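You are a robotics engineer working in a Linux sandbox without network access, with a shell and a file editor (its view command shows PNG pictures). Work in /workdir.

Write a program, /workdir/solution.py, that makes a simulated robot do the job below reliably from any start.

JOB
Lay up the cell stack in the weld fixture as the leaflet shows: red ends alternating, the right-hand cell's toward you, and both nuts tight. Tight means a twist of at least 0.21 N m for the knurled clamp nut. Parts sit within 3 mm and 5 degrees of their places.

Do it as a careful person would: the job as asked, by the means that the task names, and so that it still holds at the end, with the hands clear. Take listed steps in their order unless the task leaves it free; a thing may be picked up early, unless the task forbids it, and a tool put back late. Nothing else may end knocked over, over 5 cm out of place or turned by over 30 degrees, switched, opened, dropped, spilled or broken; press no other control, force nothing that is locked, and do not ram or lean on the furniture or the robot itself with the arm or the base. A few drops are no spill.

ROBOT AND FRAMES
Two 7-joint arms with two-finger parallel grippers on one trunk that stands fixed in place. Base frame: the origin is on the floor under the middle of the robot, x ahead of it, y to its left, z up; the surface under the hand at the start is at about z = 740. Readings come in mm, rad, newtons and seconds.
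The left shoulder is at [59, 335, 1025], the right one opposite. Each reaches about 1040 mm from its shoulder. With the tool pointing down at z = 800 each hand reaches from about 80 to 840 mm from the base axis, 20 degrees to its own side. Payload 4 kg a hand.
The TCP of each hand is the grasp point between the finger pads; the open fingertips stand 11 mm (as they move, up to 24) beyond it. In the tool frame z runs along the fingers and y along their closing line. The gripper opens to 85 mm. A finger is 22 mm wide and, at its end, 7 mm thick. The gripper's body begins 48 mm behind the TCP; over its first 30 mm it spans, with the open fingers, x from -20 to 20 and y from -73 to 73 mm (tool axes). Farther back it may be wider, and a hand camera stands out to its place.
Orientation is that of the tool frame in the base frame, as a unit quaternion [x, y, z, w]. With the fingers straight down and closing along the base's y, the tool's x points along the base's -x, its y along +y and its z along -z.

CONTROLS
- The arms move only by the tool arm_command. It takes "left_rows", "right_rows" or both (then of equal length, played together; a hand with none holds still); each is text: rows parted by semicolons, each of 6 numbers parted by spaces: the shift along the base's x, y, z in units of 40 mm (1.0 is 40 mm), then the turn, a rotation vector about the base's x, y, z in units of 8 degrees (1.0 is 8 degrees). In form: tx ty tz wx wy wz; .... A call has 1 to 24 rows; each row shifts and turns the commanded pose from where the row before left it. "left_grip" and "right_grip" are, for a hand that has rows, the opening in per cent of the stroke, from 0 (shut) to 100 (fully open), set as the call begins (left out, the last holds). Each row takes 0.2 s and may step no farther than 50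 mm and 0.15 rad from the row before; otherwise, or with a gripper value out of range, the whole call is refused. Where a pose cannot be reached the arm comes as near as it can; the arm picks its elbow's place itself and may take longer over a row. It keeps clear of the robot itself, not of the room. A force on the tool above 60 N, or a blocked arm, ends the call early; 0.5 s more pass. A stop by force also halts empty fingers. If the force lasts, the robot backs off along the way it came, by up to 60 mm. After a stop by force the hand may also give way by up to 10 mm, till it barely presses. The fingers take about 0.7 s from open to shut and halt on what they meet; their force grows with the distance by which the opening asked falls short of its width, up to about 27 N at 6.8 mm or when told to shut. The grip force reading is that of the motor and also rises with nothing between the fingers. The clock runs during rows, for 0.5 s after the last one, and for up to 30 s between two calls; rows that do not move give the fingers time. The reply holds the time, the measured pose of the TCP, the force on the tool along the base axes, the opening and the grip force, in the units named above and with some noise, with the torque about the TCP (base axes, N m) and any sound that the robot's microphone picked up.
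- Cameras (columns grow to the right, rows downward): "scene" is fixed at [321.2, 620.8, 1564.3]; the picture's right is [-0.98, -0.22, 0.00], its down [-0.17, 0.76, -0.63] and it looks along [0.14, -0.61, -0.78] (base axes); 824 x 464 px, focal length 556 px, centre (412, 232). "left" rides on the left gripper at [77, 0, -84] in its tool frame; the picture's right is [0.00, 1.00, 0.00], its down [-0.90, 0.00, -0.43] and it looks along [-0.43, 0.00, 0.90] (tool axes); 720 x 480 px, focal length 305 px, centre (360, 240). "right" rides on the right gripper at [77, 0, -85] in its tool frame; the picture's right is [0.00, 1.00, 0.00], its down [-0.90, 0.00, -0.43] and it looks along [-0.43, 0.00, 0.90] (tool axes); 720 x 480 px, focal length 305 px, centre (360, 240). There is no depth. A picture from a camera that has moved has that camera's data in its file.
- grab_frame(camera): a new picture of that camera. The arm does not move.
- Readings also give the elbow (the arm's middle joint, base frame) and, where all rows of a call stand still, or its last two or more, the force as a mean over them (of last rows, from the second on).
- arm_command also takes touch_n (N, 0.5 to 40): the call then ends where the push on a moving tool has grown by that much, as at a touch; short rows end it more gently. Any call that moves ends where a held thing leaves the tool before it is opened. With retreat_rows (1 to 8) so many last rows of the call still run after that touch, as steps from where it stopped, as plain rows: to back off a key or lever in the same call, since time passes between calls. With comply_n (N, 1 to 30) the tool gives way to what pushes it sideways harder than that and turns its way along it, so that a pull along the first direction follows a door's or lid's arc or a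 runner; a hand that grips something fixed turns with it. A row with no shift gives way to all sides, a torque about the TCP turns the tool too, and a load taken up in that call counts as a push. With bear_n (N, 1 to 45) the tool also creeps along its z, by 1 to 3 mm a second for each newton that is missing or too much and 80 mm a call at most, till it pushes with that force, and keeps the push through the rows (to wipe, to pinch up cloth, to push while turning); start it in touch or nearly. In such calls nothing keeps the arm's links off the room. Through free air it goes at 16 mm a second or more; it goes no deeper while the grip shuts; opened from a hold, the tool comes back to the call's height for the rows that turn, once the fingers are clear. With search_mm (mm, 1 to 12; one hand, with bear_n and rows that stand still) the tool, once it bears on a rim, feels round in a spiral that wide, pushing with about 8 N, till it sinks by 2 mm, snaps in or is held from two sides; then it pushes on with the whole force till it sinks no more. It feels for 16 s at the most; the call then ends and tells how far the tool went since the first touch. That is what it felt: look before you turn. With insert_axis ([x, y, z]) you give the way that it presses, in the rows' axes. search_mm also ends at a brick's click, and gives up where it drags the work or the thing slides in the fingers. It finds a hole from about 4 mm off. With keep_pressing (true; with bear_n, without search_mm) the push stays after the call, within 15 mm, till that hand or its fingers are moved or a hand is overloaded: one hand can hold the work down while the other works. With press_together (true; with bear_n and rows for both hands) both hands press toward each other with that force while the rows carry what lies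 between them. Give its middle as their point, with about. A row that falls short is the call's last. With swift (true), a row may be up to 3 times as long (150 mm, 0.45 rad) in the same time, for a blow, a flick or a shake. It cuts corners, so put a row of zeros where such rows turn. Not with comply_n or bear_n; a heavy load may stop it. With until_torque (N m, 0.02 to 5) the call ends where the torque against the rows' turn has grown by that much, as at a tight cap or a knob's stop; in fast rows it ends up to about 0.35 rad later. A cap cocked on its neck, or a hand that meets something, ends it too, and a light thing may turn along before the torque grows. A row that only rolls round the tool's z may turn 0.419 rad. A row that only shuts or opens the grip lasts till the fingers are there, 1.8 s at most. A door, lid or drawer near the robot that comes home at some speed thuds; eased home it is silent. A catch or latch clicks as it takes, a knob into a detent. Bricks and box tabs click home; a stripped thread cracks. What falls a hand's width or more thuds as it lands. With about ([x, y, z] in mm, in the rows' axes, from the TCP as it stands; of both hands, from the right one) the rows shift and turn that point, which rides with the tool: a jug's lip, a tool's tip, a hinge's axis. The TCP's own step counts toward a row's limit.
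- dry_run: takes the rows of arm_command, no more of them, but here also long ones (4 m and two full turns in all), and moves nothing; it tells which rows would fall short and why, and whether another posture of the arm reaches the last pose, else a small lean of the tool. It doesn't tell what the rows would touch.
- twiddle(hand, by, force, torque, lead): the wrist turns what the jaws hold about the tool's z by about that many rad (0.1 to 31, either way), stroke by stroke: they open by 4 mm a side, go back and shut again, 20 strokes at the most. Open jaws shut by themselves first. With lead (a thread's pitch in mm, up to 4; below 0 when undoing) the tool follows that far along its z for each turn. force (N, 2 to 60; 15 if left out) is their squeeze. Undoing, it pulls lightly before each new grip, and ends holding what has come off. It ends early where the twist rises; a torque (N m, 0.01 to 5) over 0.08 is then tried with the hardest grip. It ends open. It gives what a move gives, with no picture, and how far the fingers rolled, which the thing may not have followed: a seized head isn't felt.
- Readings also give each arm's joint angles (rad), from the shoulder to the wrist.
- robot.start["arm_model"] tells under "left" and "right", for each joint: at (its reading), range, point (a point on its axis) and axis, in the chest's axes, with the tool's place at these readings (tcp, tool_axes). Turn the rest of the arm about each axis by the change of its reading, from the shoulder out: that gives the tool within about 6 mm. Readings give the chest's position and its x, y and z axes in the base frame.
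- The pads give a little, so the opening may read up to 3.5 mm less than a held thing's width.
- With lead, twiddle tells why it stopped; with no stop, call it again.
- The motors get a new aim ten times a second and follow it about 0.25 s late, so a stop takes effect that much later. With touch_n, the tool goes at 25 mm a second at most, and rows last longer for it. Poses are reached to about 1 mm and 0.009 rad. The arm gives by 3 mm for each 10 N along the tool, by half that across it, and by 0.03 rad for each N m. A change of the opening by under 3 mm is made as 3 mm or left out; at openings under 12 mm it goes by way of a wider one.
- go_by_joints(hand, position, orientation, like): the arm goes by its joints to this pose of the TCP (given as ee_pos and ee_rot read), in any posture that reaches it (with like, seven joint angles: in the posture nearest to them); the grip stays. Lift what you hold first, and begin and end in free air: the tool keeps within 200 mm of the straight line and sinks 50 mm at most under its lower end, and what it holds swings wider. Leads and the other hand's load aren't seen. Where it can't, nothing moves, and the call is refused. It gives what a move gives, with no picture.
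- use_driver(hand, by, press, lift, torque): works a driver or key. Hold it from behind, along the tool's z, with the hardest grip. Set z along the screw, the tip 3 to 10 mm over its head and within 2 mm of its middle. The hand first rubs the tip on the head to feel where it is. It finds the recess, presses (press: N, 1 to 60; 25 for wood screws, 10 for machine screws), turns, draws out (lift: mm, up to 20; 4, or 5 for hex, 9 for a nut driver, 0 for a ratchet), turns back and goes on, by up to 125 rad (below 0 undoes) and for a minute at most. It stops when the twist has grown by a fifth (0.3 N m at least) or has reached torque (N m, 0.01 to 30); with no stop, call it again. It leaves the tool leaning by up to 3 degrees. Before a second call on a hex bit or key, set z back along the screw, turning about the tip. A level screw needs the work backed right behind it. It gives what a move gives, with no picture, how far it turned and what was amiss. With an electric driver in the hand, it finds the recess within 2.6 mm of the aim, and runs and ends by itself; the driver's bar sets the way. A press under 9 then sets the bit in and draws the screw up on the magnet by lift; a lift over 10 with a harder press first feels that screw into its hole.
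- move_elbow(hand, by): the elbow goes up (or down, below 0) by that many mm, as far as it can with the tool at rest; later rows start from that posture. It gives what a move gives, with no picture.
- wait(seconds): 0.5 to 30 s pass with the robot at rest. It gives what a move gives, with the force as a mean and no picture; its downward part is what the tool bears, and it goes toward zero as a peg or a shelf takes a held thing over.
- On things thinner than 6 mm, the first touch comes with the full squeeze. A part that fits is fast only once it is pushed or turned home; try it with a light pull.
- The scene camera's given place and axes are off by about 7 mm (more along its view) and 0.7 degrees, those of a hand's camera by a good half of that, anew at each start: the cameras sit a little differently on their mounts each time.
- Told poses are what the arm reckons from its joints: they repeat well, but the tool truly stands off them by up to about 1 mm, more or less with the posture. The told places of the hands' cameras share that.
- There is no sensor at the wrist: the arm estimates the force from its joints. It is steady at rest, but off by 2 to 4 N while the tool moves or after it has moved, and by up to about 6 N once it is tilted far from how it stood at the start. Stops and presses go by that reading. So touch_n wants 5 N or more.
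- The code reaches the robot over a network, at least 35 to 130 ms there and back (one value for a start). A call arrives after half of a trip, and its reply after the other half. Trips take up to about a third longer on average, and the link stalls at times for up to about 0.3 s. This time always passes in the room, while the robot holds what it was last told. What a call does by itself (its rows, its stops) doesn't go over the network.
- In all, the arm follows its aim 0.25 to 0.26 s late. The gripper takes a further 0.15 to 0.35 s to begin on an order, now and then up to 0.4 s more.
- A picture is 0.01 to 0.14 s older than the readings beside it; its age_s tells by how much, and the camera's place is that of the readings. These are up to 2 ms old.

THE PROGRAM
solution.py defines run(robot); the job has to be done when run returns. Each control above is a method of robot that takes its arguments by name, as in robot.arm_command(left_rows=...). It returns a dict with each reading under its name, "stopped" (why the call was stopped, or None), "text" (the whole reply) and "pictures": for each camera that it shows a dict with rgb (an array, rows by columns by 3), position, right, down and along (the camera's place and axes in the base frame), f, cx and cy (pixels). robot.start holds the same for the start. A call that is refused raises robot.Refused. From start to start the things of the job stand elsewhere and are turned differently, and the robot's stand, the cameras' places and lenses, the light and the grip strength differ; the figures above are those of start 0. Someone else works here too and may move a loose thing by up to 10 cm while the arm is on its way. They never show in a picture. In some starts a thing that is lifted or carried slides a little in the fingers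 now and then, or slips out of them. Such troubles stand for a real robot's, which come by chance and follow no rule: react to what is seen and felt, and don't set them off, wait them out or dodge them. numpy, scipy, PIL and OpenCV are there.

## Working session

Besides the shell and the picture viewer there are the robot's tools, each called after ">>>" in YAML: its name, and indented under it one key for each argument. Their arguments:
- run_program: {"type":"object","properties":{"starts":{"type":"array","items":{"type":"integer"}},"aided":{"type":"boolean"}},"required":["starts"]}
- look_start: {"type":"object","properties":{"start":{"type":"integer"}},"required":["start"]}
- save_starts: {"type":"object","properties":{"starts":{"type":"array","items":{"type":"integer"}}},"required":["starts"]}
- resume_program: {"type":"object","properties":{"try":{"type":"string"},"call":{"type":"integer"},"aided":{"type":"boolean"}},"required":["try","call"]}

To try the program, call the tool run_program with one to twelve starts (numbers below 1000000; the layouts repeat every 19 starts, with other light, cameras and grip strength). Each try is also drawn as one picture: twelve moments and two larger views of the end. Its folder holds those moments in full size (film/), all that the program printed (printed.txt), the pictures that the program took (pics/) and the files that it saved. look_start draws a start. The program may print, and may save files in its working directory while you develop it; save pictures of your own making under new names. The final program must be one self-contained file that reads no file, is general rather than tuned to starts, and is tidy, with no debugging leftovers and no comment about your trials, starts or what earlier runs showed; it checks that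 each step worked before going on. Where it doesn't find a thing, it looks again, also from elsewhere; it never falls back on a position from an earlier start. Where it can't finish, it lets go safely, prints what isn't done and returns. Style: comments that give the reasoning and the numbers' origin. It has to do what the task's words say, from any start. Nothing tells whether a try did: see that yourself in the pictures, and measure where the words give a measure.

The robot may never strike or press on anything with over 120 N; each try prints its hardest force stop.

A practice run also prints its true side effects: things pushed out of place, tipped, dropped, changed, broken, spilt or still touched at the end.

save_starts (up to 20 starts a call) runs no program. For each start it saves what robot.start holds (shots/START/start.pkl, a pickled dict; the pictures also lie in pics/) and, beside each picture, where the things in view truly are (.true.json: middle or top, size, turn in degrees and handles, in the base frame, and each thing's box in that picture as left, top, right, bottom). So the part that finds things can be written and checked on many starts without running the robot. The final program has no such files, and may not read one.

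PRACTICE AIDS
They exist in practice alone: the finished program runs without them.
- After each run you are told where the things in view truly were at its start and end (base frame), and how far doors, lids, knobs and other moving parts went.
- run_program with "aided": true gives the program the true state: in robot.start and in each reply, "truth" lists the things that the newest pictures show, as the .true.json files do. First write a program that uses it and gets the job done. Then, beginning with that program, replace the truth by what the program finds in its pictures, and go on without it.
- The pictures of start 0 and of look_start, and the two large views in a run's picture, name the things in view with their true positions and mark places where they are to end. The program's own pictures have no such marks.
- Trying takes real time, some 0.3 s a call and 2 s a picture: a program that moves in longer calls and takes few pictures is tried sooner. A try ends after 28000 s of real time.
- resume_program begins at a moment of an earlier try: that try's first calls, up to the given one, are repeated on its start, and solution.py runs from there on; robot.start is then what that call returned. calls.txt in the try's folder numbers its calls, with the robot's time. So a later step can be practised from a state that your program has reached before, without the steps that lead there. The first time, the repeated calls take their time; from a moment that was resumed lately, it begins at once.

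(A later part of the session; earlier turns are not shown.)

View /workdir/v/scenes_a.png

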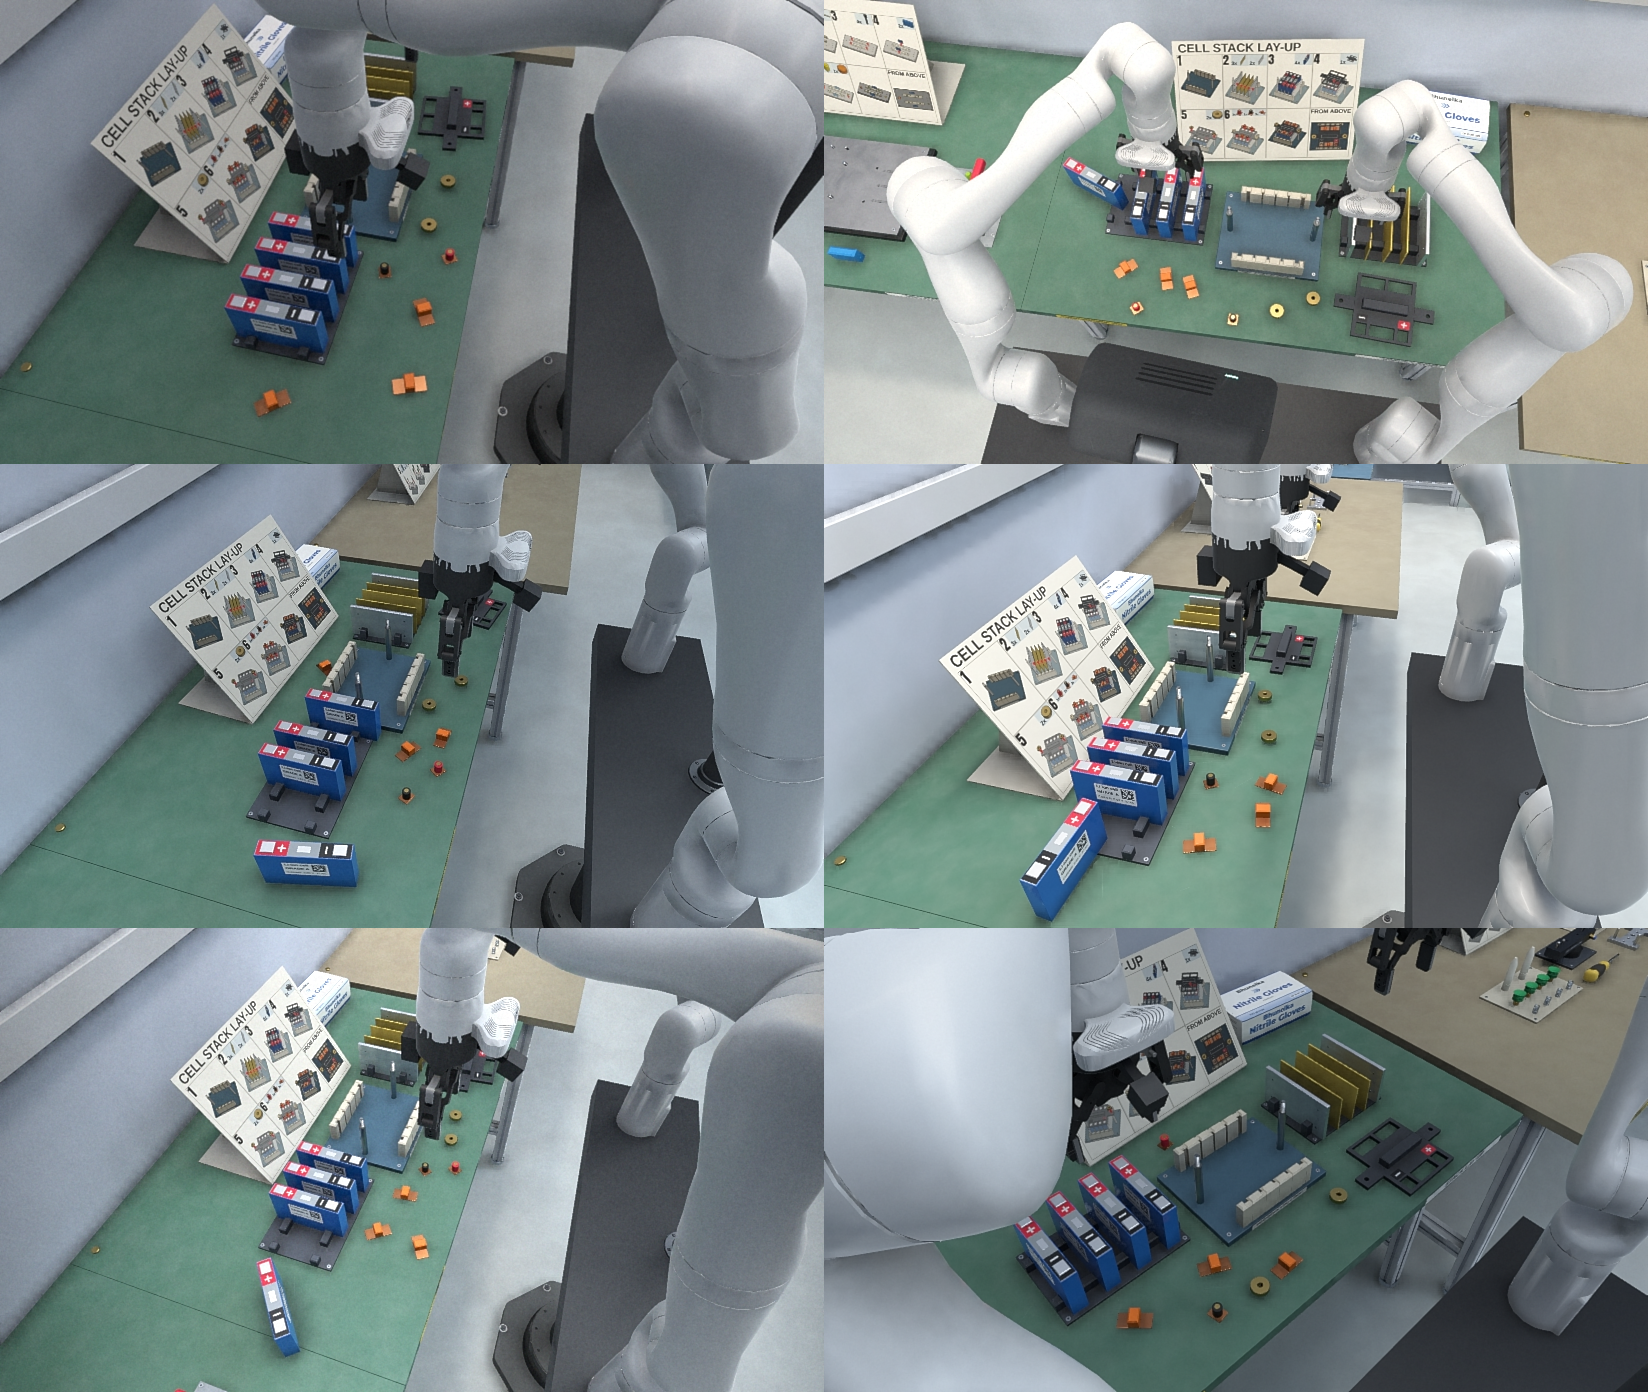

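View /workdir/v/scenes_b.png

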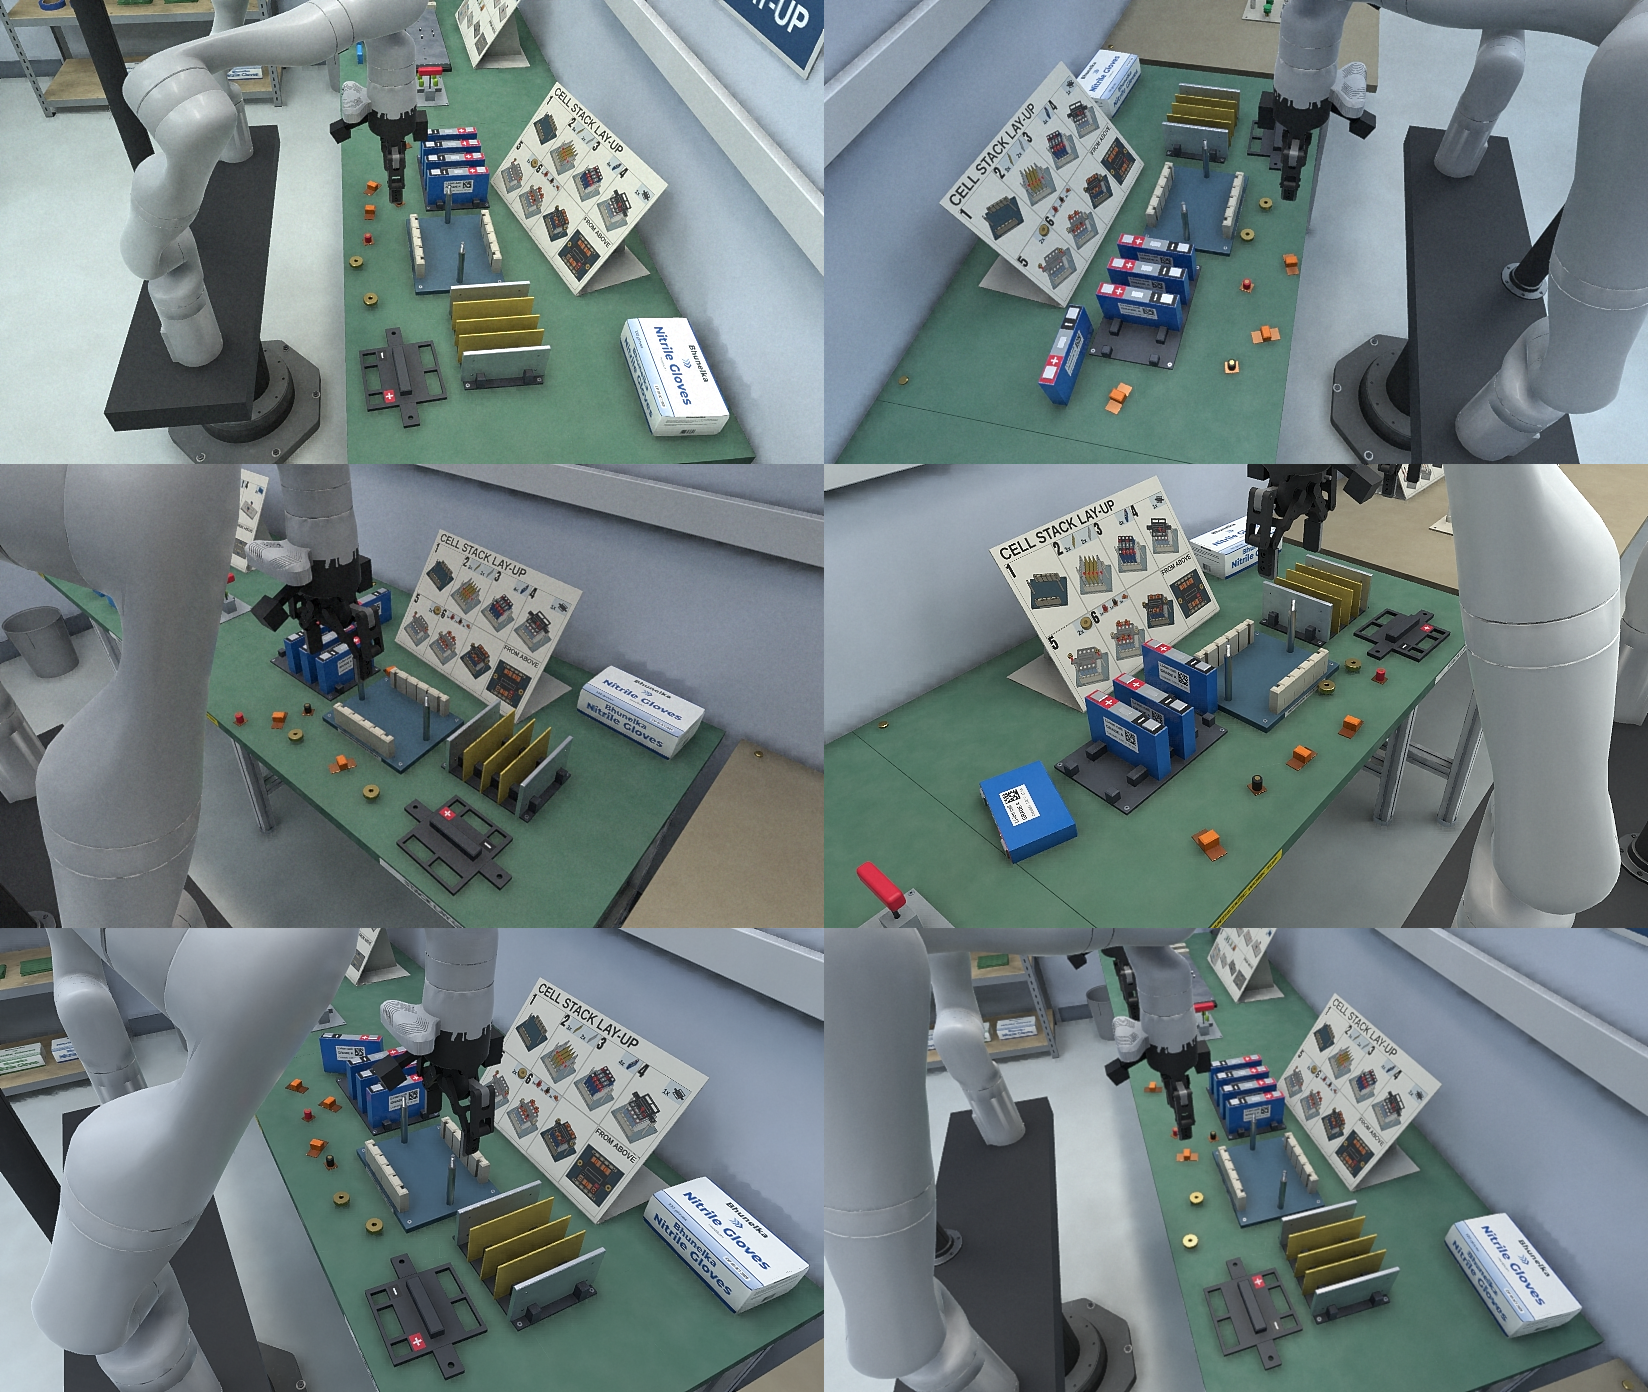

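View /workdir/v/scenes_c.png

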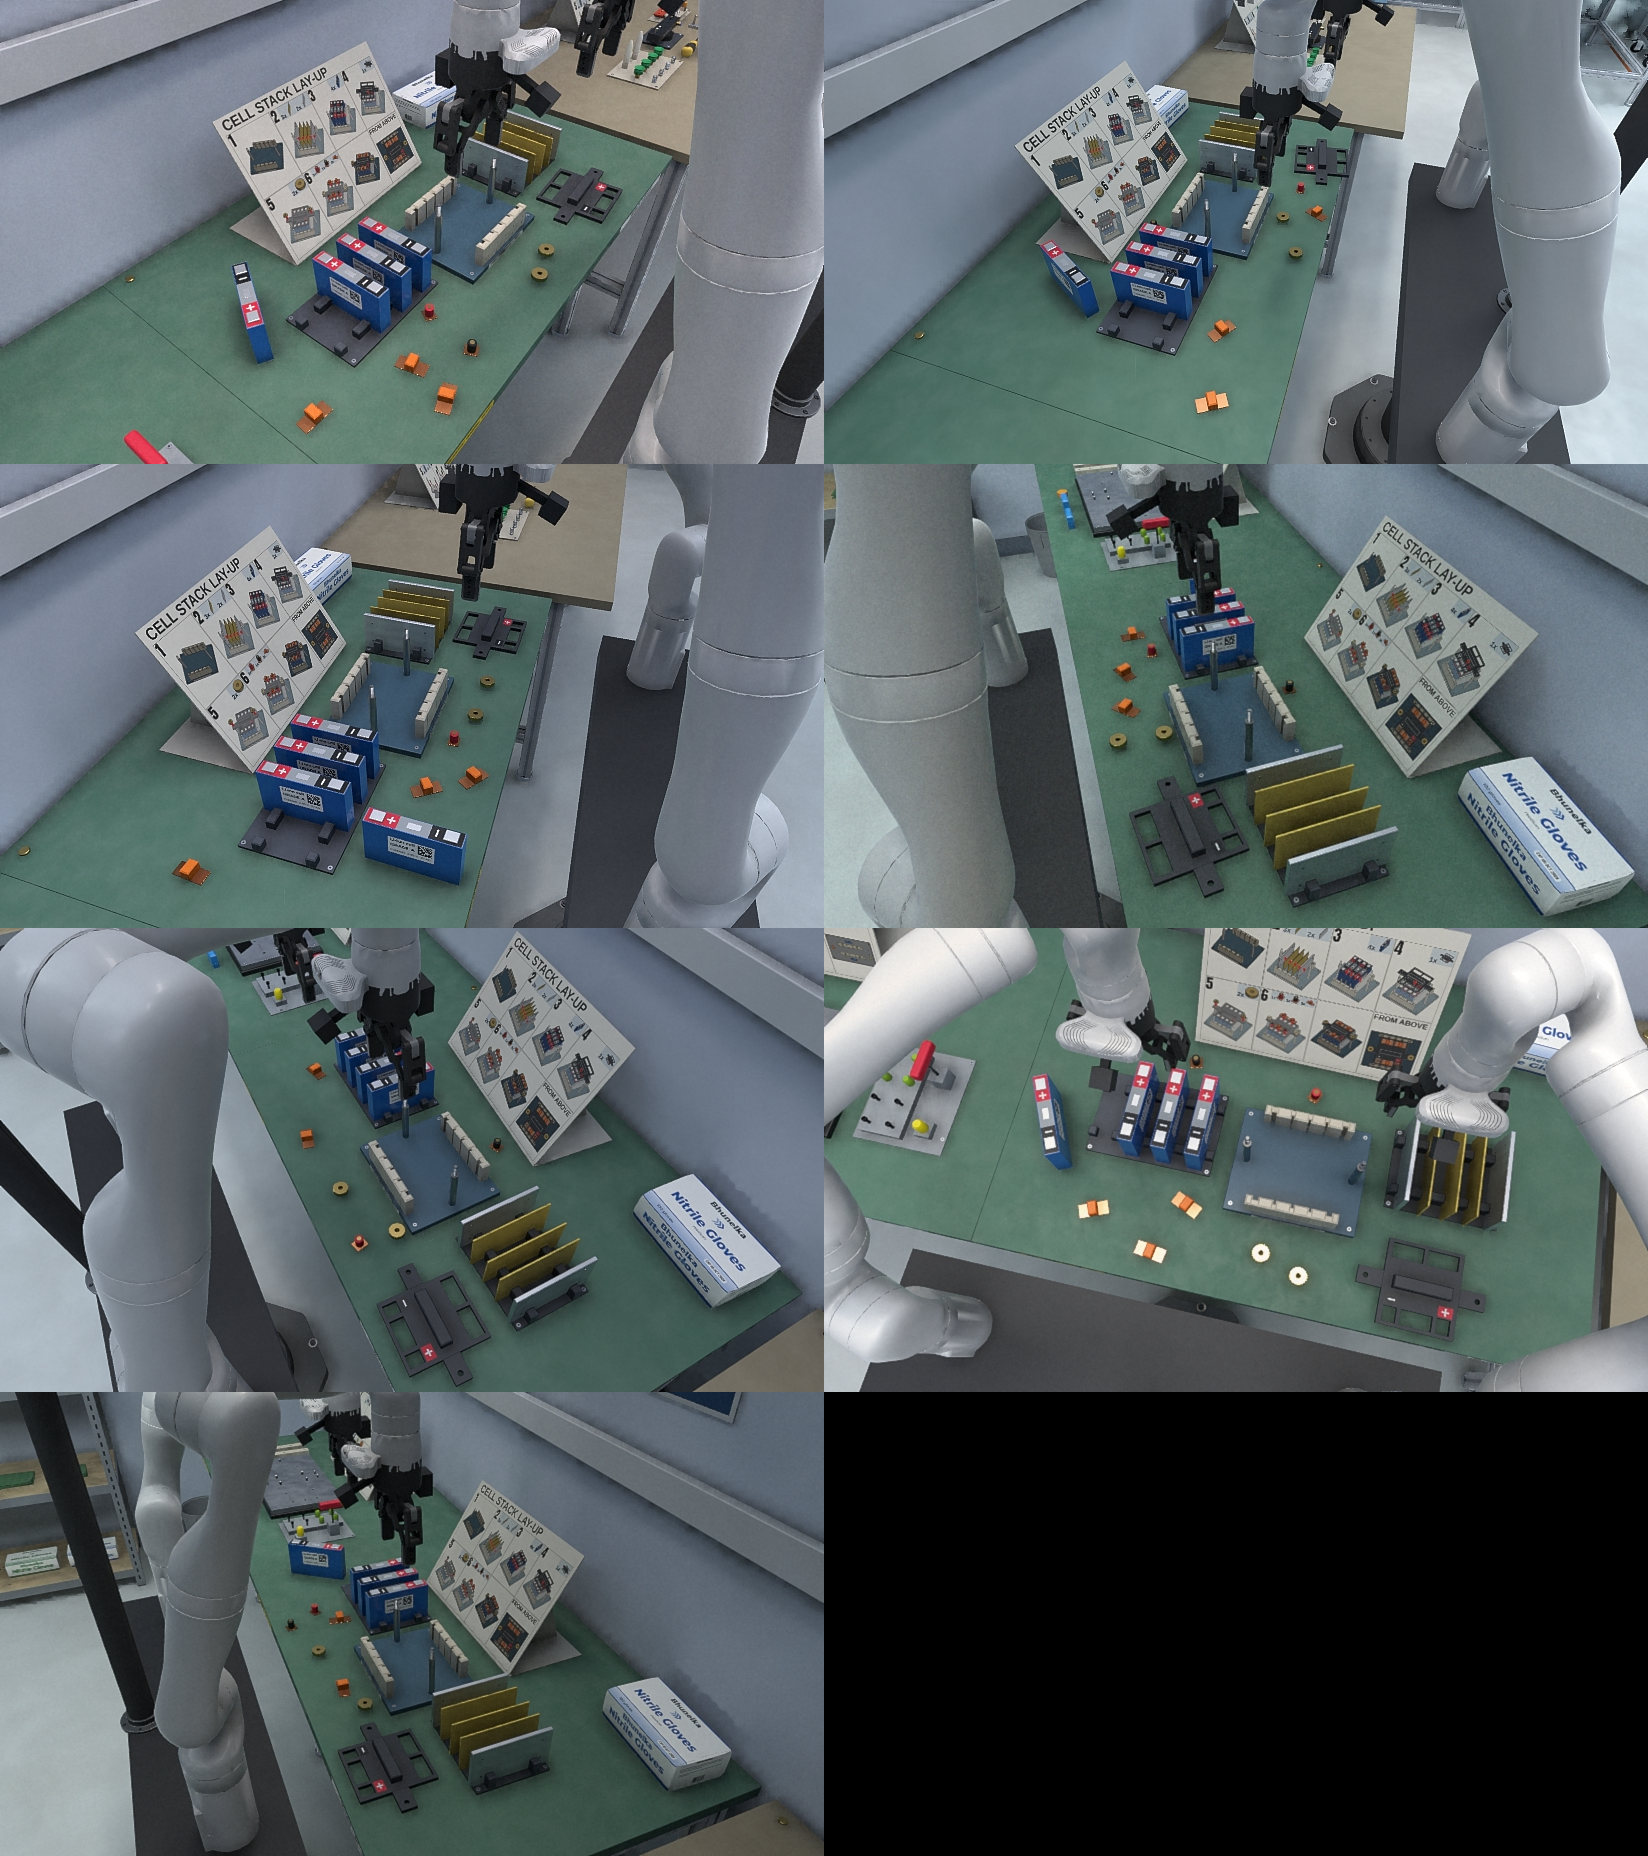

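```bash
cd /workdir; python3 -c "
import json,pickle
for i in range(19):
    T={}
    for c in ('scene','left','right'):
        for t in json.load(open(f'shots/{i}/pics/000_{c}.true.json'))['things']:
            T[(t['name'],tuple(t['centre']))]=t
    d=pickle.load(open(f'shots/{i}/start.pkl','rb'))
    print(i,d['left_ee_pos'],d['right_ee_pos'],d['chest position'],d['left_ee_rot'], [round(p['f']) for p in d['pictures'].values()])
    s={}
    for (n,c),t in sorted(T.items()):
        s.setdefault(n,[]).append('(%d,%d,%d|%d)'%(*c,t['yaw']))
    for n in s: print('    ',n[:14],' '.join(s[n]))
" > v/layouts.txt; head -80 v/layouts.txt
```

```text
0 [496.2, 221.0, 1058.3] [504.6, -201.4, 1042.2] [0.1, -0.0, 1024.8] [0.0, 1.0, 0.0, 0.0] [556, 305, 305]
     black pole lug (503,74,751|20)
     bridge busbar (411,274,750|-160) (417,140,750|-61) (610,348,750|39)
     busbar carrier (460,-378,753|-84)
     insulating sep (642,-414,786|-90) (642,-376,786|-90) (642,-334,786|-90)
     knurled clamp  (446,-43,748|-20)
     pressure plate (642,-455,788|-90) (642,-295,788|-90)
     prismatic cell (632,68,793|-90) (632,126,793|-90) (632,184,793|-90) (632,242,793|-90)
     red pole lug (395,17,751|-57)
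1 [438.7, 137.5, 1111.4] [409.1, -210.1, 1090.6] [0.1, -0.0, 1024.9] [0.001, 1.0, 0.001, 0.0] [637, 305, 305]
     black pole lug (286,-4,751|89)
     bridge busbar (349,101,750|25) (362,159,750|17) (373,255,750|132)
     busbar carrier (354,-333,753|-93)
     insulating sep (542,-364,786|-90) (542,-326,786|-90) (542,-284,786|-90)
     knurled clamp  (316,-98,748|169)
     pressure plate (542,-405,788|-90) (542,-245,788|-90)
     prismatic cell (532,118,793|-90) (532,176,793|-90) (532,234,793|-90) (554,355,792|-24)
     red pole lug (283,212,751|40)
2 [426.6, 171.4, 1083.8] [460.1, -289.8, 1101.6] [-0.1, -0.1, 1024.6] [-0.001, 1.0, 0.0, 0.0] [492, 305, 305]
     black pole lug (497,201,751|-24)
     bridge busbar (466,41,750|85) (524,96,750|-120) (786,-96,750|145)
     busbar carrier (495,-438,753|-102)
     insulating sep (692,-363,786|-90) (692,-326,786|-90) (692,-283,786|-90)
     knurled clamp  (515,-36,748|-140)
     pressure plate (692,-405,788|-90) (692,-245,788|-90)
     prismatic cell (600,392,787|-77) (667,74,787|-90) (682,176,793|-90) (682,234,793|-90)
     red pole lug (455,125,751|-40)
3 [429.6, 163.2, 1088.6] [457.6, -293.2, 1037.5] [-0.0, -0.0, 1024.9] [-0.001, 1.0, 0.0, 0.001] [546, 305, 305]
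     black pole lug (510,81,751|120)
     bridge busbar (405,129,750|-77) (406,59,750|169) (488,216,750|20)
     busbar carrier (466,-401,753|-89)
     insulating sep (642,-414,786|-90) (642,-376,786|-90) (642,-334,786|-90)
     knurled clamp  (434,-60,748|-125)
     pressure plate (642,-455,788|-90) (642,-295,788|-90)
     prismatic cell (632,68,793|-90) (632,126,793|-90) (632,184,793|-90) (653,319,791|174)
     red pole lug (707,10,751|-170)
4 [430.9, 160.2, 1141.5] [506.6, -309.8, 1040.6] [-0.1, -0.0, 1024.7] [-0.003, 1.0, -0.002, -0.002] [491, 305, 305]
     black pole lug (504,-24,751|51)
     bridge busbar (455,164,750|122) (524,54,750|-173) (547,159,750|-145)
     busbar carrier (502,-409,753|-85)
     insulating sep (692,-413,786|-90) (692,-376,786|-90) (692,-333,786|-90)
     knurled clamp  (472,-123,748|51)
     pressure plate (692,-455,788|-90) (692,-295,788|-90)
     prismatic cell (648,380,787|-139) (682,68,793|-90) (682,126,793|-90) (682,184,793|-90)
     red pole lug (441,-48,751|-123)
5 [446.3, 109.9, 1108.4] [419.6, -345.7, 1129.8] [-0.1, -0.1, 1024.8] [0.0, 1.0, 0.0, 0.0] [591, 305, 305]
     black pole lug (371,43,751|101)
     bridge busbar (362,-94,750|-87) (437,-6,750|-115) (443,142,750|-132)
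     busbar carrier (392,-420,753|-90)
     insulating sep (592,-464,786|-90) (592,-426,786|-90) (592,-384,786|-90)
     knurled clamp  (358,-31,748|-91)
     pressure plate (592,-505,788|-90) (592,-345,788|-90)
     prismatic cell (582,18,793|-90) (582,76,793|-90) (582,134,793|-90) (582,192,793|-90)
     red pole lug (708,-113,751|-172)
6 [453.7, 72.9, 1071.8] [453.2, -300.6, 1111.7] [0.1, 0.1, 1024.7] [0.0, 1.0, 0.0, -0.001] [623, 305, 305]
     black pole lug (489,76,751|-57)
     bridge busbar (415,47,750|80) (425,140,750|54) (516,317,750|21)
     busbar carrier (453,-431,753|-85)
     insulating sep (642,-414,786|-90) (642,-376,786|-90) (642,-334,786|-90)
     knurled clamp  (376,-131,748|74)
     pressure plate (642,-455,788|-90) (642,-295,788|-90)
     prismatic cell (632,68,793|-90) (632,126,793|-90) (632,184,793|-90) (632,242,793|-90)
     red pole lug (406,-56,751|-80)
7 [437.5, 141.4, 1100.3] [426.3, -172.5, 1112.8] [0.0, -0.0, 1024.8] [0.0, 1.0, 0.0, 0.0] [514, 305, 305]
     black pole lug (498,296,751|-75)
     bridge busbar (420,48,750|-71) (447,222,750|-158) (680,390,750|-103)
     busbar carrier (498,-336,753|-87)
     insulating sep (692,-363,786|-90) (692,-326,786|-90) (692,-283,786|-90)
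     knurled clamp  (521,-4,748|167)
     pressure plate (692,-405,788|-90) (692,-245,788|-90)
     prismatic cell (682,118,793|-90) (682,176,793|-90) (682,234,793|-90) (780,345,787|3)
     red pole lug (501,121,751|79)
8 [432.0, 155.2, 1136.0] [397.8, -231.0, 1117.0] [0.0, -0.1, 1024.7] [0.001, 1.0, -0.001, 0.0] [524, 305, 305]
     black pole lug (546,97,751|38)
     bridge busbar (486,121,750|39) (489,-81,750|-24) (768,57,750|-110)
     busbar carrier (501,-356,753|87)
     insulating sep (692,-363,786|-90) (692,-326,786|-90) (692,-283,786|-90)
     knurled clamp  (476,48,748|-4)
     pressure plate (692,-405,788|-90) (692,-245,788|-90)
     prismatic cell (682,118,793|-90) (682,176,793|-90) (682,234,793|-90) (877,253,787|88)
```

```bash
cd /workdir; tail -n +81 v/layouts.txt; python3 -c "
import json
for i in range(19):
    T={}
    for c in ('scene','left','right'):
        for t in json.load(open(f'shots/{i}/pics/000_{c}.true.json'))['things']:
            T[(t['name'],tuple(t['centre']))]=t
    for k,t in T.items():
        if (t['tilt']>3) or (t['name']=='prismatic cell' and t['centre'][2]!=793): print(i,{a:b for a,b in t.items() if a!='box'})
"
```

```text
     red pole lug (427,181,751|-84)
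9 [421.5, 183.1, 1110.4] [484.2, -247.1, 1066.6] [0.1, 0.0, 1024.7] [0.001, 1.0, 0.001, 0.001] [637, 305, 305]
     black pole lug (438,214,751|68)
     bridge busbar (396,4,750|94) (420,119,750|86) (426,340,750|-16)
     busbar carrier (461,-317,753|-93)
     insulating sep (642,-314,786|-90) (642,-276,786|-90) (642,-234,786|-90)
     knurled clamp  (483,-58,748|60)
     pressure plate (642,-355,788|-90) (642,-195,788|-90)
     prismatic cell (632,226,793|-90) (632,284,793|-90) (664,457,753|122) (675,118,787|-90)
     red pole lug (424,-150,751|91)
10 [419.0, 189.1, 1072.0] [465.7, -280.1, 1047.8] [0.0, 0.1, 1024.7] [0.0, 1.0, 0.0, 0.0] [536, 305, 305]
     black pole lug (390,43,751|-178)
     bridge busbar (383,102,750|43) (409,332,750|128) (456,231,750|-58)
     busbar carrier (407,-334,753|-94)
     insulating sep (592,-364,786|-90) (592,-326,786|-90) (592,-284,786|-90)
     knurled clamp  (374,-63,748|156)
     pressure plate (592,-405,788|-90) (592,-245,788|-90)
     prismatic cell (556,338,792|-127) (582,118,793|-90) (582,176,793|-90) (582,234,793|-90)
     red pole lug (398,210,751|-64)
11 [419.7, 187.5, 1111.6] [446.5, -109.3, 1062.3] [-0.1, -0.3, 1024.9] [0.0, 1.0, -0.001, 0.001] [454, 305, 305]
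     black pole lug (567,157,751|94)
     bridge busbar (455,408,750|163) (488,111,750|165) (520,459,750|75)
     busbar carrier (513,-312,753|91)
     insulating sep (692,-314,786|-90) (692,-276,786|-90) (692,-234,786|-90)
     knurled clamp  (477,-32,748|78)
     pressure plate (692,-355,788|-90) (692,-195,788|-90)
     prismatic cell (682,168,793|-90) (682,226,793|-90) (682,284,793|-90) (682,342,793|-90)
     red pole lug (478,199,751|-55)
12 [412.3, 204.6, 1100.9] [370.6, -65.1, 1141.2] [0.1, 0.1, 1024.8] [0.0, 1.0, 0.001, 0.001] [556, 305, 305]
     black pole lug (372,228,751|-65)
     bridge busbar (353,327,750|111) (431,313,750|14) (491,472,750|-93)
     busbar carrier (409,-266,753|-86)
     insulating sep (592,-314,786|-90) (592,-276,786|-90) (592,-234,786|-90)
     knurled clamp  (361,15,748|160)
     pressure plate (592,-355,788|-90) (592,-195,788|-90)
     prismatic cell (582,168,793|-90) (582,226,793|-90) (582,284,793|-90) (688,413,787|60)
     red pole lug (472,210,751|58)
13 [447.5, 104.5, 1036.0] [407.2, -214.6, 1088.8] [-0.1, -0.3, 1024.8] [0.0, 1.0, 0.0, 0.0] [458, 305, 305]
     black pole lug (735,22,751|18)
     bridge busbar (383,-149,750|154) (458,385,750|-148) (490,245,750|57)
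     busbar carrier (412,-383,753|100)
     insulating sep (642,-364,786|-90) (642,-326,786|-90) (642,-284,786|-90)
     knurled clamp  (401,6,748|-179)
     pressure plate (642,-405,788|-90) (642,-245,788|-90)
     prismatic cell (632,118,793|-90) (632,176,793|-90) (632,234,793|-90) (802,251,787|-119)
     red pole lug (441,-232,751|6)
14 [368.1, 77.8, 1133.0] [453.4, -301.6, 1079.6] [0.1, -0.1, 1024.8] [0.0, 1.0, 0.0, 0.0] [575, 305, 305]
     black pole lug (424,215,751|-22)
     bridge busbar (348,70,750|-126) (419,119,750|35) (702,383,750|176)
     busbar carrier (416,-391,753|-91)
     insulating sep (592,-364,786|-90) (592,-326,786|-90) (592,-284,786|-90)
     knurled clamp  (381,-84,748|112)
     pressure plate (592,-405,788|-90) (592,-245,788|-90)
     prismatic cell (394,267,787|-91) (582,118,793|-90) (582,176,793|-90) (582,234,793|-90)
     red pole lug (404,-9,751|-177)
15 [440.2, 320.0, 1071.9] [374.1, -42.9, 1091.3] [-0.1, 0.2, 1024.7] [-0.001, 1.0, -0.001, 0.0] [545, 305, 305]
     black pole lug (590,94,751|86)
     bridge busbar (274,140,750|134) (291,248,750|113) (332,370,750|-1)
     busbar carrier (312,-161,753|94)
     insulating sep (492,-264,786|-90) (492,-226,786|-90) (492,-184,786|-90)
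     knurled clamp  (326,46,748|-22)
     pressure plate (492,-305,788|-90) (492,-145,788|-90)
     prismatic cell (482,218,793|-90) (482,276,793|-90) (482,334,793|-90) (510,474,791|-15)
     red pole lug (359,297,751|-10)
16 [421.3, 183.9, 1074.7] [434.2, -150.7, 1135.0] [0.1, -0.1, 1024.7] [0.0, 1.0, 0.0, 0.0] [542, 305, 305]
     black pole lug (707,-75,751|20)
     bridge busbar (363,132,750|75) (456,319,750|104) (677,350,750|119)
     busbar carrier (403,-344,753|-92)
     insulating sep (592,-364,786|-90) (592,-326,786|-90) (592,-284,786|-90)
     knurled clamp  (372,-29,748|78)
     pressure plate (592,-405,788|-90) (592,-245,788|-90)
     prismatic cell (582,118,793|-90) (582,176,793|-90) (582,234,793|-90) (582,292,793|-90)
     red pole lug (356,-153,751|103)
17 [451.8, 86.6, 1091.7] [454.3, -298.4, 1088.3] [0.1, 0.0, 1024.8] [-0.001, 1.0, 0.001, 0.0] [637, 305, 305]
     black pole lug (616,66,751|14)
     bridge busbar (249,58,750|82) (299,175,750|-67) (343,17,750|66)
     busbar carrier (289,-408,753|-91)
     insulating sep (492,-464,786|-90) (492,-426,786|-90) (492,-384,786|-90)
     knurled clamp  (287,-130,748|-161)
     pressure plate (492,-505,788|-90) (492,-345,788|-90)
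     prismatic cell (426,279,787|-64) (482,18,793|-90) (482,76,793|-90) (482,134,793|-90)
     red pole lug (599,-167,751|68)
18 [434.5, 149.1, 1110.9] [408.6, -210.9, 1140.1] [0.1, 0.0, 1024.7] [0.0, 1.0, 0.0, 0.0] [637, 305, 305]
     black pole lug (289,191,751|98)
     bridge busbar (337,-65,750|83) (406,178,750|171) (646,360,750|66)
     busbar carrier (347,-301,753|-90)
     insulating sep (542,-364,786|-90) (542,-326,786|-90) (542,-284,786|-90)
     knurled clamp  (322,66,748|-62)
     pressure plate (542,-405,788|-90) (542,-245,788|-90)
     prismatic cell (417,407,787|-127) (532,118,793|-90) (532,176,793|-90) (532,234,793|-90)
     red pole lug (359,233,751|20)
1 {'name': 'prismatic cell', 'centre': [554.0, 355.0, 792.0], 'size': [26.0, 148.0, 95.0], 'yaw': -24.0, 'tilt': 3, 'foot_top_z': [740.0, 843.0]}
2 {'name': 'prismatic cell', 'centre': [600.0, 392.0, 787.0], 'size': [26.0, 148.0, 95.0], 'yaw': -77.0, 'tilt': 0, 'foot_top_z': [740.0, 835.0]}
2 {'name': 'prismatic cell', 'centre': [667.0, 74.0, 787.0], 'size': [26.0, 148.0, 95.0], 'yaw': -90.0, 'tilt': 0, 'foot_top_z': [740.0, 835.0]}
3 {'name': 'prismatic cell', 'centre': [653.0, 319.0, 791.0], 'size': [26.0, 148.0, 95.0], 'yaw': 174.0, 'tilt': 3, 'foot_top_z': [740.0, 842.0]}
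4 {'name': 'prismatic cell', 'centre': [648.0, 380.0, 787.0], 'size': [26.0, 148.0, 95.0], 'yaw': -139.0, 'tilt': 0, 'foot_top_z': [740.0, 835.0]}
7 {'name': 'prismatic cell', 'centre': [780.0, 345.0, 787.0], 'size': [26.0, 148.0, 95.0], 'yaw': 3.0, 'tilt': 0, 'foot_top_z': [740.0, 835.0]}
8 {'name': 'prismatic cell', 'centre': [877.0, 253.0, 787.0], 'size': [26.0, 148.0, 95.0], 'yaw': 88.0, 'tilt': 0, 'foot_top_z': [740.0, 835.0]}
9 {'name': 'prismatic cell', 'centre': [664.0, 457.0, 753.0], 'size': [26.0, 148.0, 95.0], 'yaw': 122.0, 'tilt': 90, 'foot_top_z': [740.0, 766.0]}
9 {'name': 'prismatic cell', 'centre': [675.0, 118.0, 787.0], 'size': [26.0, 148.0, 95.0], 'yaw': -90.0, 'tilt': 0, 'foot_top_z': [740.0, 835.0]}
10 {'name': 'prismatic cell', 'centre': [556.0, 338.0, 792.0], 'size': [26.0, 148.0, 95.0], 'yaw': -127.0, 'tilt': 5, 'foot_top_z': [740.0, 845.0]}
12 {'name': 'prismatic cell', 'centre': [688.0, 413.0, 787.0], 'size': [26.0, 148.0, 95.0], 'yaw': 60.0, 'tilt': 0, 'foot_top_z': [740.0, 835.0]}
13 {'name': 'prismatic cell', 'centre': [802.0, 251.0, 787.0], 'size': [26.0, 148.0, 95.0], 'yaw': -119.0, 'tilt': 0, 'foot_top_z': [740.0, 835.0]}
14 {'name': 'prismatic cell', 'centre': [394.0, 267.0, 787.0], 'size': [26.0, 148.0, 95.0], 'yaw': -91.0, 'tilt': 0, 'foot_top_z': [740.0, 835.0]}
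15 {'name': 'prismatic cell', 'centre': [510.0, 474.0, 791.0], 'size': [26.0, 148.0, 95.0], 'yaw': -15.0, 'tilt': 3, 'foot_top_z': [740.0, 842.0]}
17 {'name': 'prismatic cell', 'centre': [426.0, 279.0, 787.0], 'size': [26.0, 148.0, 95.0], 'yaw': -64.0, 'tilt': 0, 'foot_top_z': [740.0, 835.0]}
18 {'name': 'prismatic cell', 'centre': [417.0, 407.0, 787.0], 'size': [26.0, 148.0, 95.0], 'yaw': -127.0, 'tilt': 0, 'foot_top_z': [740.0, 835.0]}
```

>>> look_start:
  start: 9

```text
t: 0.0
left_ee_pos: [421.5, 183.1, 1110.4]
left_ee_rot: [0.001, 1.0, 0.001, 0.001]
left_wrist_force: [0.0, 0.0, 0.0]
left_ft_torque: [0.0, 0.0, 0.0]
left_width: 85.1
left_finger_force: 0.1
left_joint angles: [-0.333, 0.316, -1.004, 1.424, 0.267, 1.545, 2.489]
left_elbow: [175.9, 379.1, 1427.1]
right_ee_pos: [484.2, -247.1, 1066.6]
right_ee_rot: [0.0, 1.0, 0.0, 0.0]
right_wrist_force: [0.0, 0.0, 0.0]
right_ft_torque: [0.0, 0.0, 0.0]
right_width: 85.1
right_finger_force: 0.0
right_joint angles: [-0.508, 0.52, -1.161, 1.417, 0.475, 1.508, 2.51]
right_elbow: [234.2, -437.1, 1393.1]
chest position: [0.1, 0.0, 1024.7]
chest axes: [[1.0, 0.0004, 0.0], [-0.0004, 1.0, 0.0], [0.0, 0.0, 1.0]]
pictures: runs/002_start9/pics/000_scene.png, runs/002_start9/pics/000_right.png, runs/002_start9/pics/000_left.png
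```

View /workdir/runs/002_start9/pics/000_left.png

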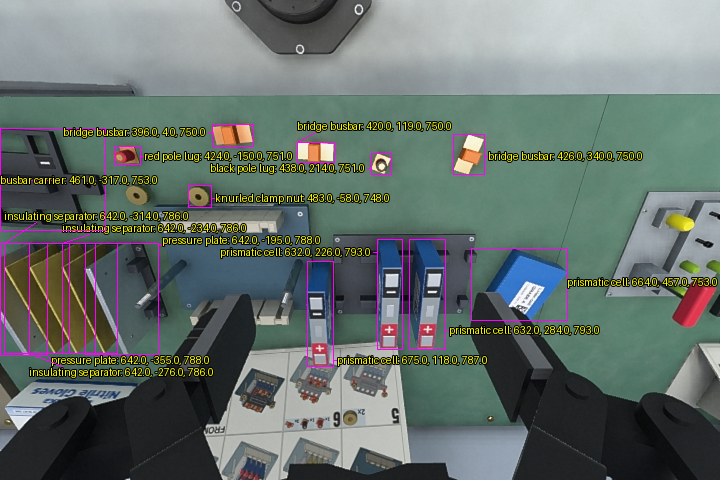

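View /workdir/runs/002_start9/pics/000_right.png

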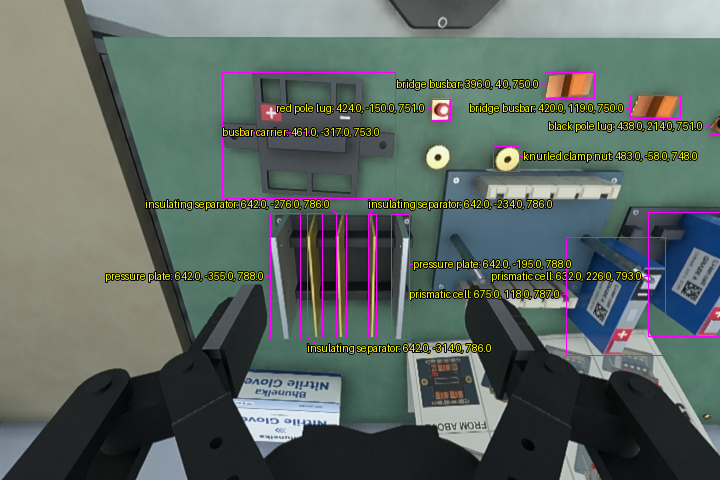

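```bash
cd /workdir; mkdir -p dev; cat > dev/base.py <<'EOF'
import numpy as np, math, pickle
from scipy.spatial.transform import Rotation as Rot
DOWN = Rot.from_quat([0,1,0,0])
def ori(yaw=0, pitch=0, roll=0):
    # pitch>0: fingers lean forward (+x at yaw 0)
    return Rot.from_euler('z',yaw,degrees=True)*Rot.from_euler('y',-pitch,degrees=True)*Rot.from_euler('x',roll,degrees=True)*DOWN
class Arm:
    def __init__(s, robot, hand):
        s.r=robot; s.h=hand; s.last=robot.start
    def get(s,k): return np.array(s.last[s.h+'_'+k])
    @property
    def pos(s): return s.get('ee_pos')
    @property
    def rot(s): return Rot.from_quat(s.get('ee_rot'))
    def move(s,p=None,R=None,grip=None,step=40,astep=0.14,**kw):
        p=s.pos if p is None else np.array(p,float); R=s.rot if R is None else R
        d=p-s.pos; w=(R*s.rot.inv()).as_rotvec()
        n=max(1,math.ceil(np.linalg.norm(d)/step),math.ceil(np.linalg.norm(w)/astep))
        row=' '.join('%.5f'%v for v in [*(d/n/40),*(np.degrees(w)/n/8)])
        while n>0:
            k=min(n,24); n-=k
            a={s.h+'_rows':';'.join([row]*k)}
            if grip is not None: a[s.h+'_grip']=grip
            s.last=s.r.arm_command(**a,**kw)
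            if s.last['stopped']: print('stopped',s.last['stopped']); break
        return s.last
    def shot(s):
        s.last=s.r.grab_frame(camera=s.h) 
        return s.last
EOF
cat > dev/e1.py <<'EOF'
def run(robot):
    R=Arm(robot,'right'); L=Arm(robot,'left')
    r=R.move([560,-110,1000],ori(0,10))
    print(r['text']); print(r.keys(), r['pictures'].keys())
    r=robot.grab_frame(camera='right'); print(r['text'], r.keys())
    for p,o in [([700,-110,960],ori(0,35)),([740,-30,930],ori(0,35)),([740,-170,930],ori(0,35)),([690,-170,870],ori(0,35)),([690,-30,870],ori(0,35)),
        ([690,-110,960],ori(0,0)),([640,-110,900],ori(0,-25)),([640,-110,900],ori(0,0)),([640,-110,930],ori(90,0)),([470,-378,900],ori(0,0)),([470,-378,850],ori(0,-20)),([640,-378,900],ori(0,0)),([640,-378,900],ori(0,-25))]:
        r=R.move(p,o); print(p, r['t'], R.pos, R.get('ee_rot'), R.get('joint angles'))
        robot.grab_frame(camera='right')
EOF
cat dev/base.py dev/e1.py > solution.py
```

```text
(no output)
```

>>> run_program:
  starts: [0]

```text
start 0: the program ran to its end; ended at 23 s after 28 calls; force stops 0; side effects: none; picture: runs/003_start0/film.png
truly, at the start (base frame, mm): prismatic cell middle [632.0, 242.0, 793.0], turned -90.0 degrees; prismatic cell middle [632.0, 184.0, 793.0], turned -90.0 degrees; prismatic cell middle [632.0, 126.0, 793.0], turned -90.0 degrees; prismatic cell middle [632.0, 68.0, 793.0], turned -90.0 degrees; pressure plate middle [642.0, -295.0, 788.0], turned -90.0 degrees; pressure plate middle [642.0, -455.0, 788.0], turned -90.0 degrees; insulating separator middle [642.0, -334.0, 786.0], turned -90.0 degrees; insulating separator middle [642.0, -376.0, 786.0], turned -90.0 degrees; insulating separator middle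 [642.0, -414.0, 786.0], turned -90.0 degrees; busbar carrier middle [460.0, -378.0, 753.0], turned -84.0 degrees; bridge busbar middle [610.0, 348.0, 750.0], turned 39.0 degrees; bridge busbar middle [417.0, 140.0, 750.0], turned -61.0 degrees; bridge busbar middle [411.0, 274.0, 750.0], turned -160.0 degrees; black pole lug middle [503.0, 74.0, 751.0], turned 20.0 degrees; red pole lug middle [395.0, 17.0, 751.0], turned -57.0 degrees; knurled clamp nut middle [446.0, -43.0, 748.0], turned -20.0 degrees
truly, at the end (base frame, mm): prismatic cell middle [632.0, 242.0, 793.0], turned -90.0 degrees; prismatic cell middle [632.0, 184.0, 793.0], turned -90.0 degrees; prismatic cell middle [632.0, 126.0, 793.0], turned -90.0 degrees; prismatic cell middle [632.0, 68.0, 793.0], turned -90.0 degrees; pressure plate middle [642.0, -295.0, 788.0], turned -90.0 degrees; pressure plate middle [642.0, -455.0, 788.0], turned -90.0 degrees; insulating separator middle [642.0, -334.0, 786.0], turned -90.0 degrees; insulating separator middle [642.0, -376.0, 786.0], turned -90.0 degrees; insulating separator middle [642.0, -414.0, 786.0], turned -90.0 degrees; busbar carrier middle [460.0, -378.0, 753.0], turned -84.0 degrees; bridge busbar middle [610.0, 348.0, 750.0], turned 39.0 degrees; bridge busbar middle [417.0, 140.0, 750.0], turned -61.0 degrees; bridge busbar middle [411.0, 274.0, 750.0], turned -160.0 degrees; black pole lug middle [503.0, 74.0, 751.0], turned 20.0 degrees; red pole lug middle [395.0, 17.0, 751.0], turned -57.0 degrees; knurled clamp nut middle [446.0, -43.0, 748.0], turned -20.0 degrees
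ight_wrist_force: [-1.0, 0.1, -0.1]
right_ft_torque: [-0.14, -0.33, 0.06]
right_width: 85.1
right_finger_force: 0.1
right_joint angles: [0.042, 0.593, -0.724, 1.36, 0.52, 1.211, 2.33]
right_elbow: [292.0, -326.7, 1376.0]
right joints allow a turn about the tool's z of: [6.283, -1.047]
chest position: [0.2, -0.0, 1024.8]
chest axes: [[1.0, 0.0, -0.0001], [0.0, 1.0, 0.0], [0.0001, 0.0, 1.0]]
dict_keys(['stopped', 'text', 't', 'left_ee_pos', 'left_ee_rot', 'left_wrist_force', 'left_ft_torque', 'left_width', 'left_finger_force', 'left_joint angles', 'left_elbow', 'right_ee_pos', 'right_ee_rot', 'right_wrist_force', 'right_ft_torque', 'right_width', 'right_finger_force', 'right_joint angles', 'right_elbow', "right joints allow a turn about the tool's z of", 'chest position', 'chest axes', 'pictures']) dict_keys([])
taken dict_keys(['stopped', 'text', 'taken', 'pictures'])
[700, -110, 960] 2.7 [ 700.6 -109.6  960.2] [-0.001  0.954  0.001  0.301] [ 0.161  0.661 -0.476  1.473  0.942  0.689  2.037]
[740, -30, 930] 3.9 [739.8 -31.  930.3] [-0.001  0.954  0.     0.301] [ 0.319  0.846 -0.447  1.206  0.956  0.796  2.025]
[740, -170, 930] 5.4 [ 739.7 -170.   930.2] [-0.002  0.953  0.     0.302] [ 0.037  0.728 -0.468  1.459  0.96   0.592  2.129]
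[690, -170, 870] 6.6 [ 689.4 -169.8  869.4] [ 0.003  0.954 -0.001  0.301] [ 0.178  0.702 -0.253  1.698  1.171  0.382  1.777]
[690, -30, 870] 8.0 [690.4 -29.1 870.4] [ 0.001  0.954 -0.001  0.301] [ 0.41   0.82  -0.312  1.447  1.075  0.623  1.751]
[690, -110, 960] 9.9 [ 689.7 -110.4  959.6] [-0.003  1.     0.001 -0.001] [ 0.188  1.063 -0.703  0.508  0.602  1.674  2.637]
[640, -110, 900] 11.2 [ 666.7 -110.5  932. ] [-0.002  0.995  0.    -0.101] [ 0.305  1.276 -0.672  0.047  0.592  2.019  2.782]
[640, -110, 900] 12.9 [ 640.  -110.1  899.4] [0.002 1.    0.001 0.   ] [ 0.072  0.974 -0.754  0.984  0.613  1.379  2.447]
[640, -110, 930] 15.7 [ 639.7 -110.7  915.8] [-0.423  0.906  0.001 -0.001] [-0.017  1.375 -1.857  0.944  1.573  1.916  3.06 ]
[470, -378, 900] 17.9 [ 469.  -378.   900.3] [ 0.003  1.    -0.001  0.   ] [-0.869  1.253 -1.799  1.82   1.204  1.705  2.126]
[470, -378, 850] 19.0 [ 470.4 -377.6  849.8] [-0.004  0.985  0.003 -0.174] [-0.716  1.276 -1.492  1.515  1.019  1.758  2.353]
[640, -378, 900] 20.6 [ 641.  -377.9  900.1] [-0.001  1.    -0.003 -0.004] [-0.569  1.215 -1.503  1.152  1.218  1.663  2.559]
[640, -378, 900] 22.9 [ 637.4 -378.3  898.9] [ 0.004  0.978  0.002 -0.21 ] [-0.169  1.257 -0.754  0.344  0.677  2.049  3.063]
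```

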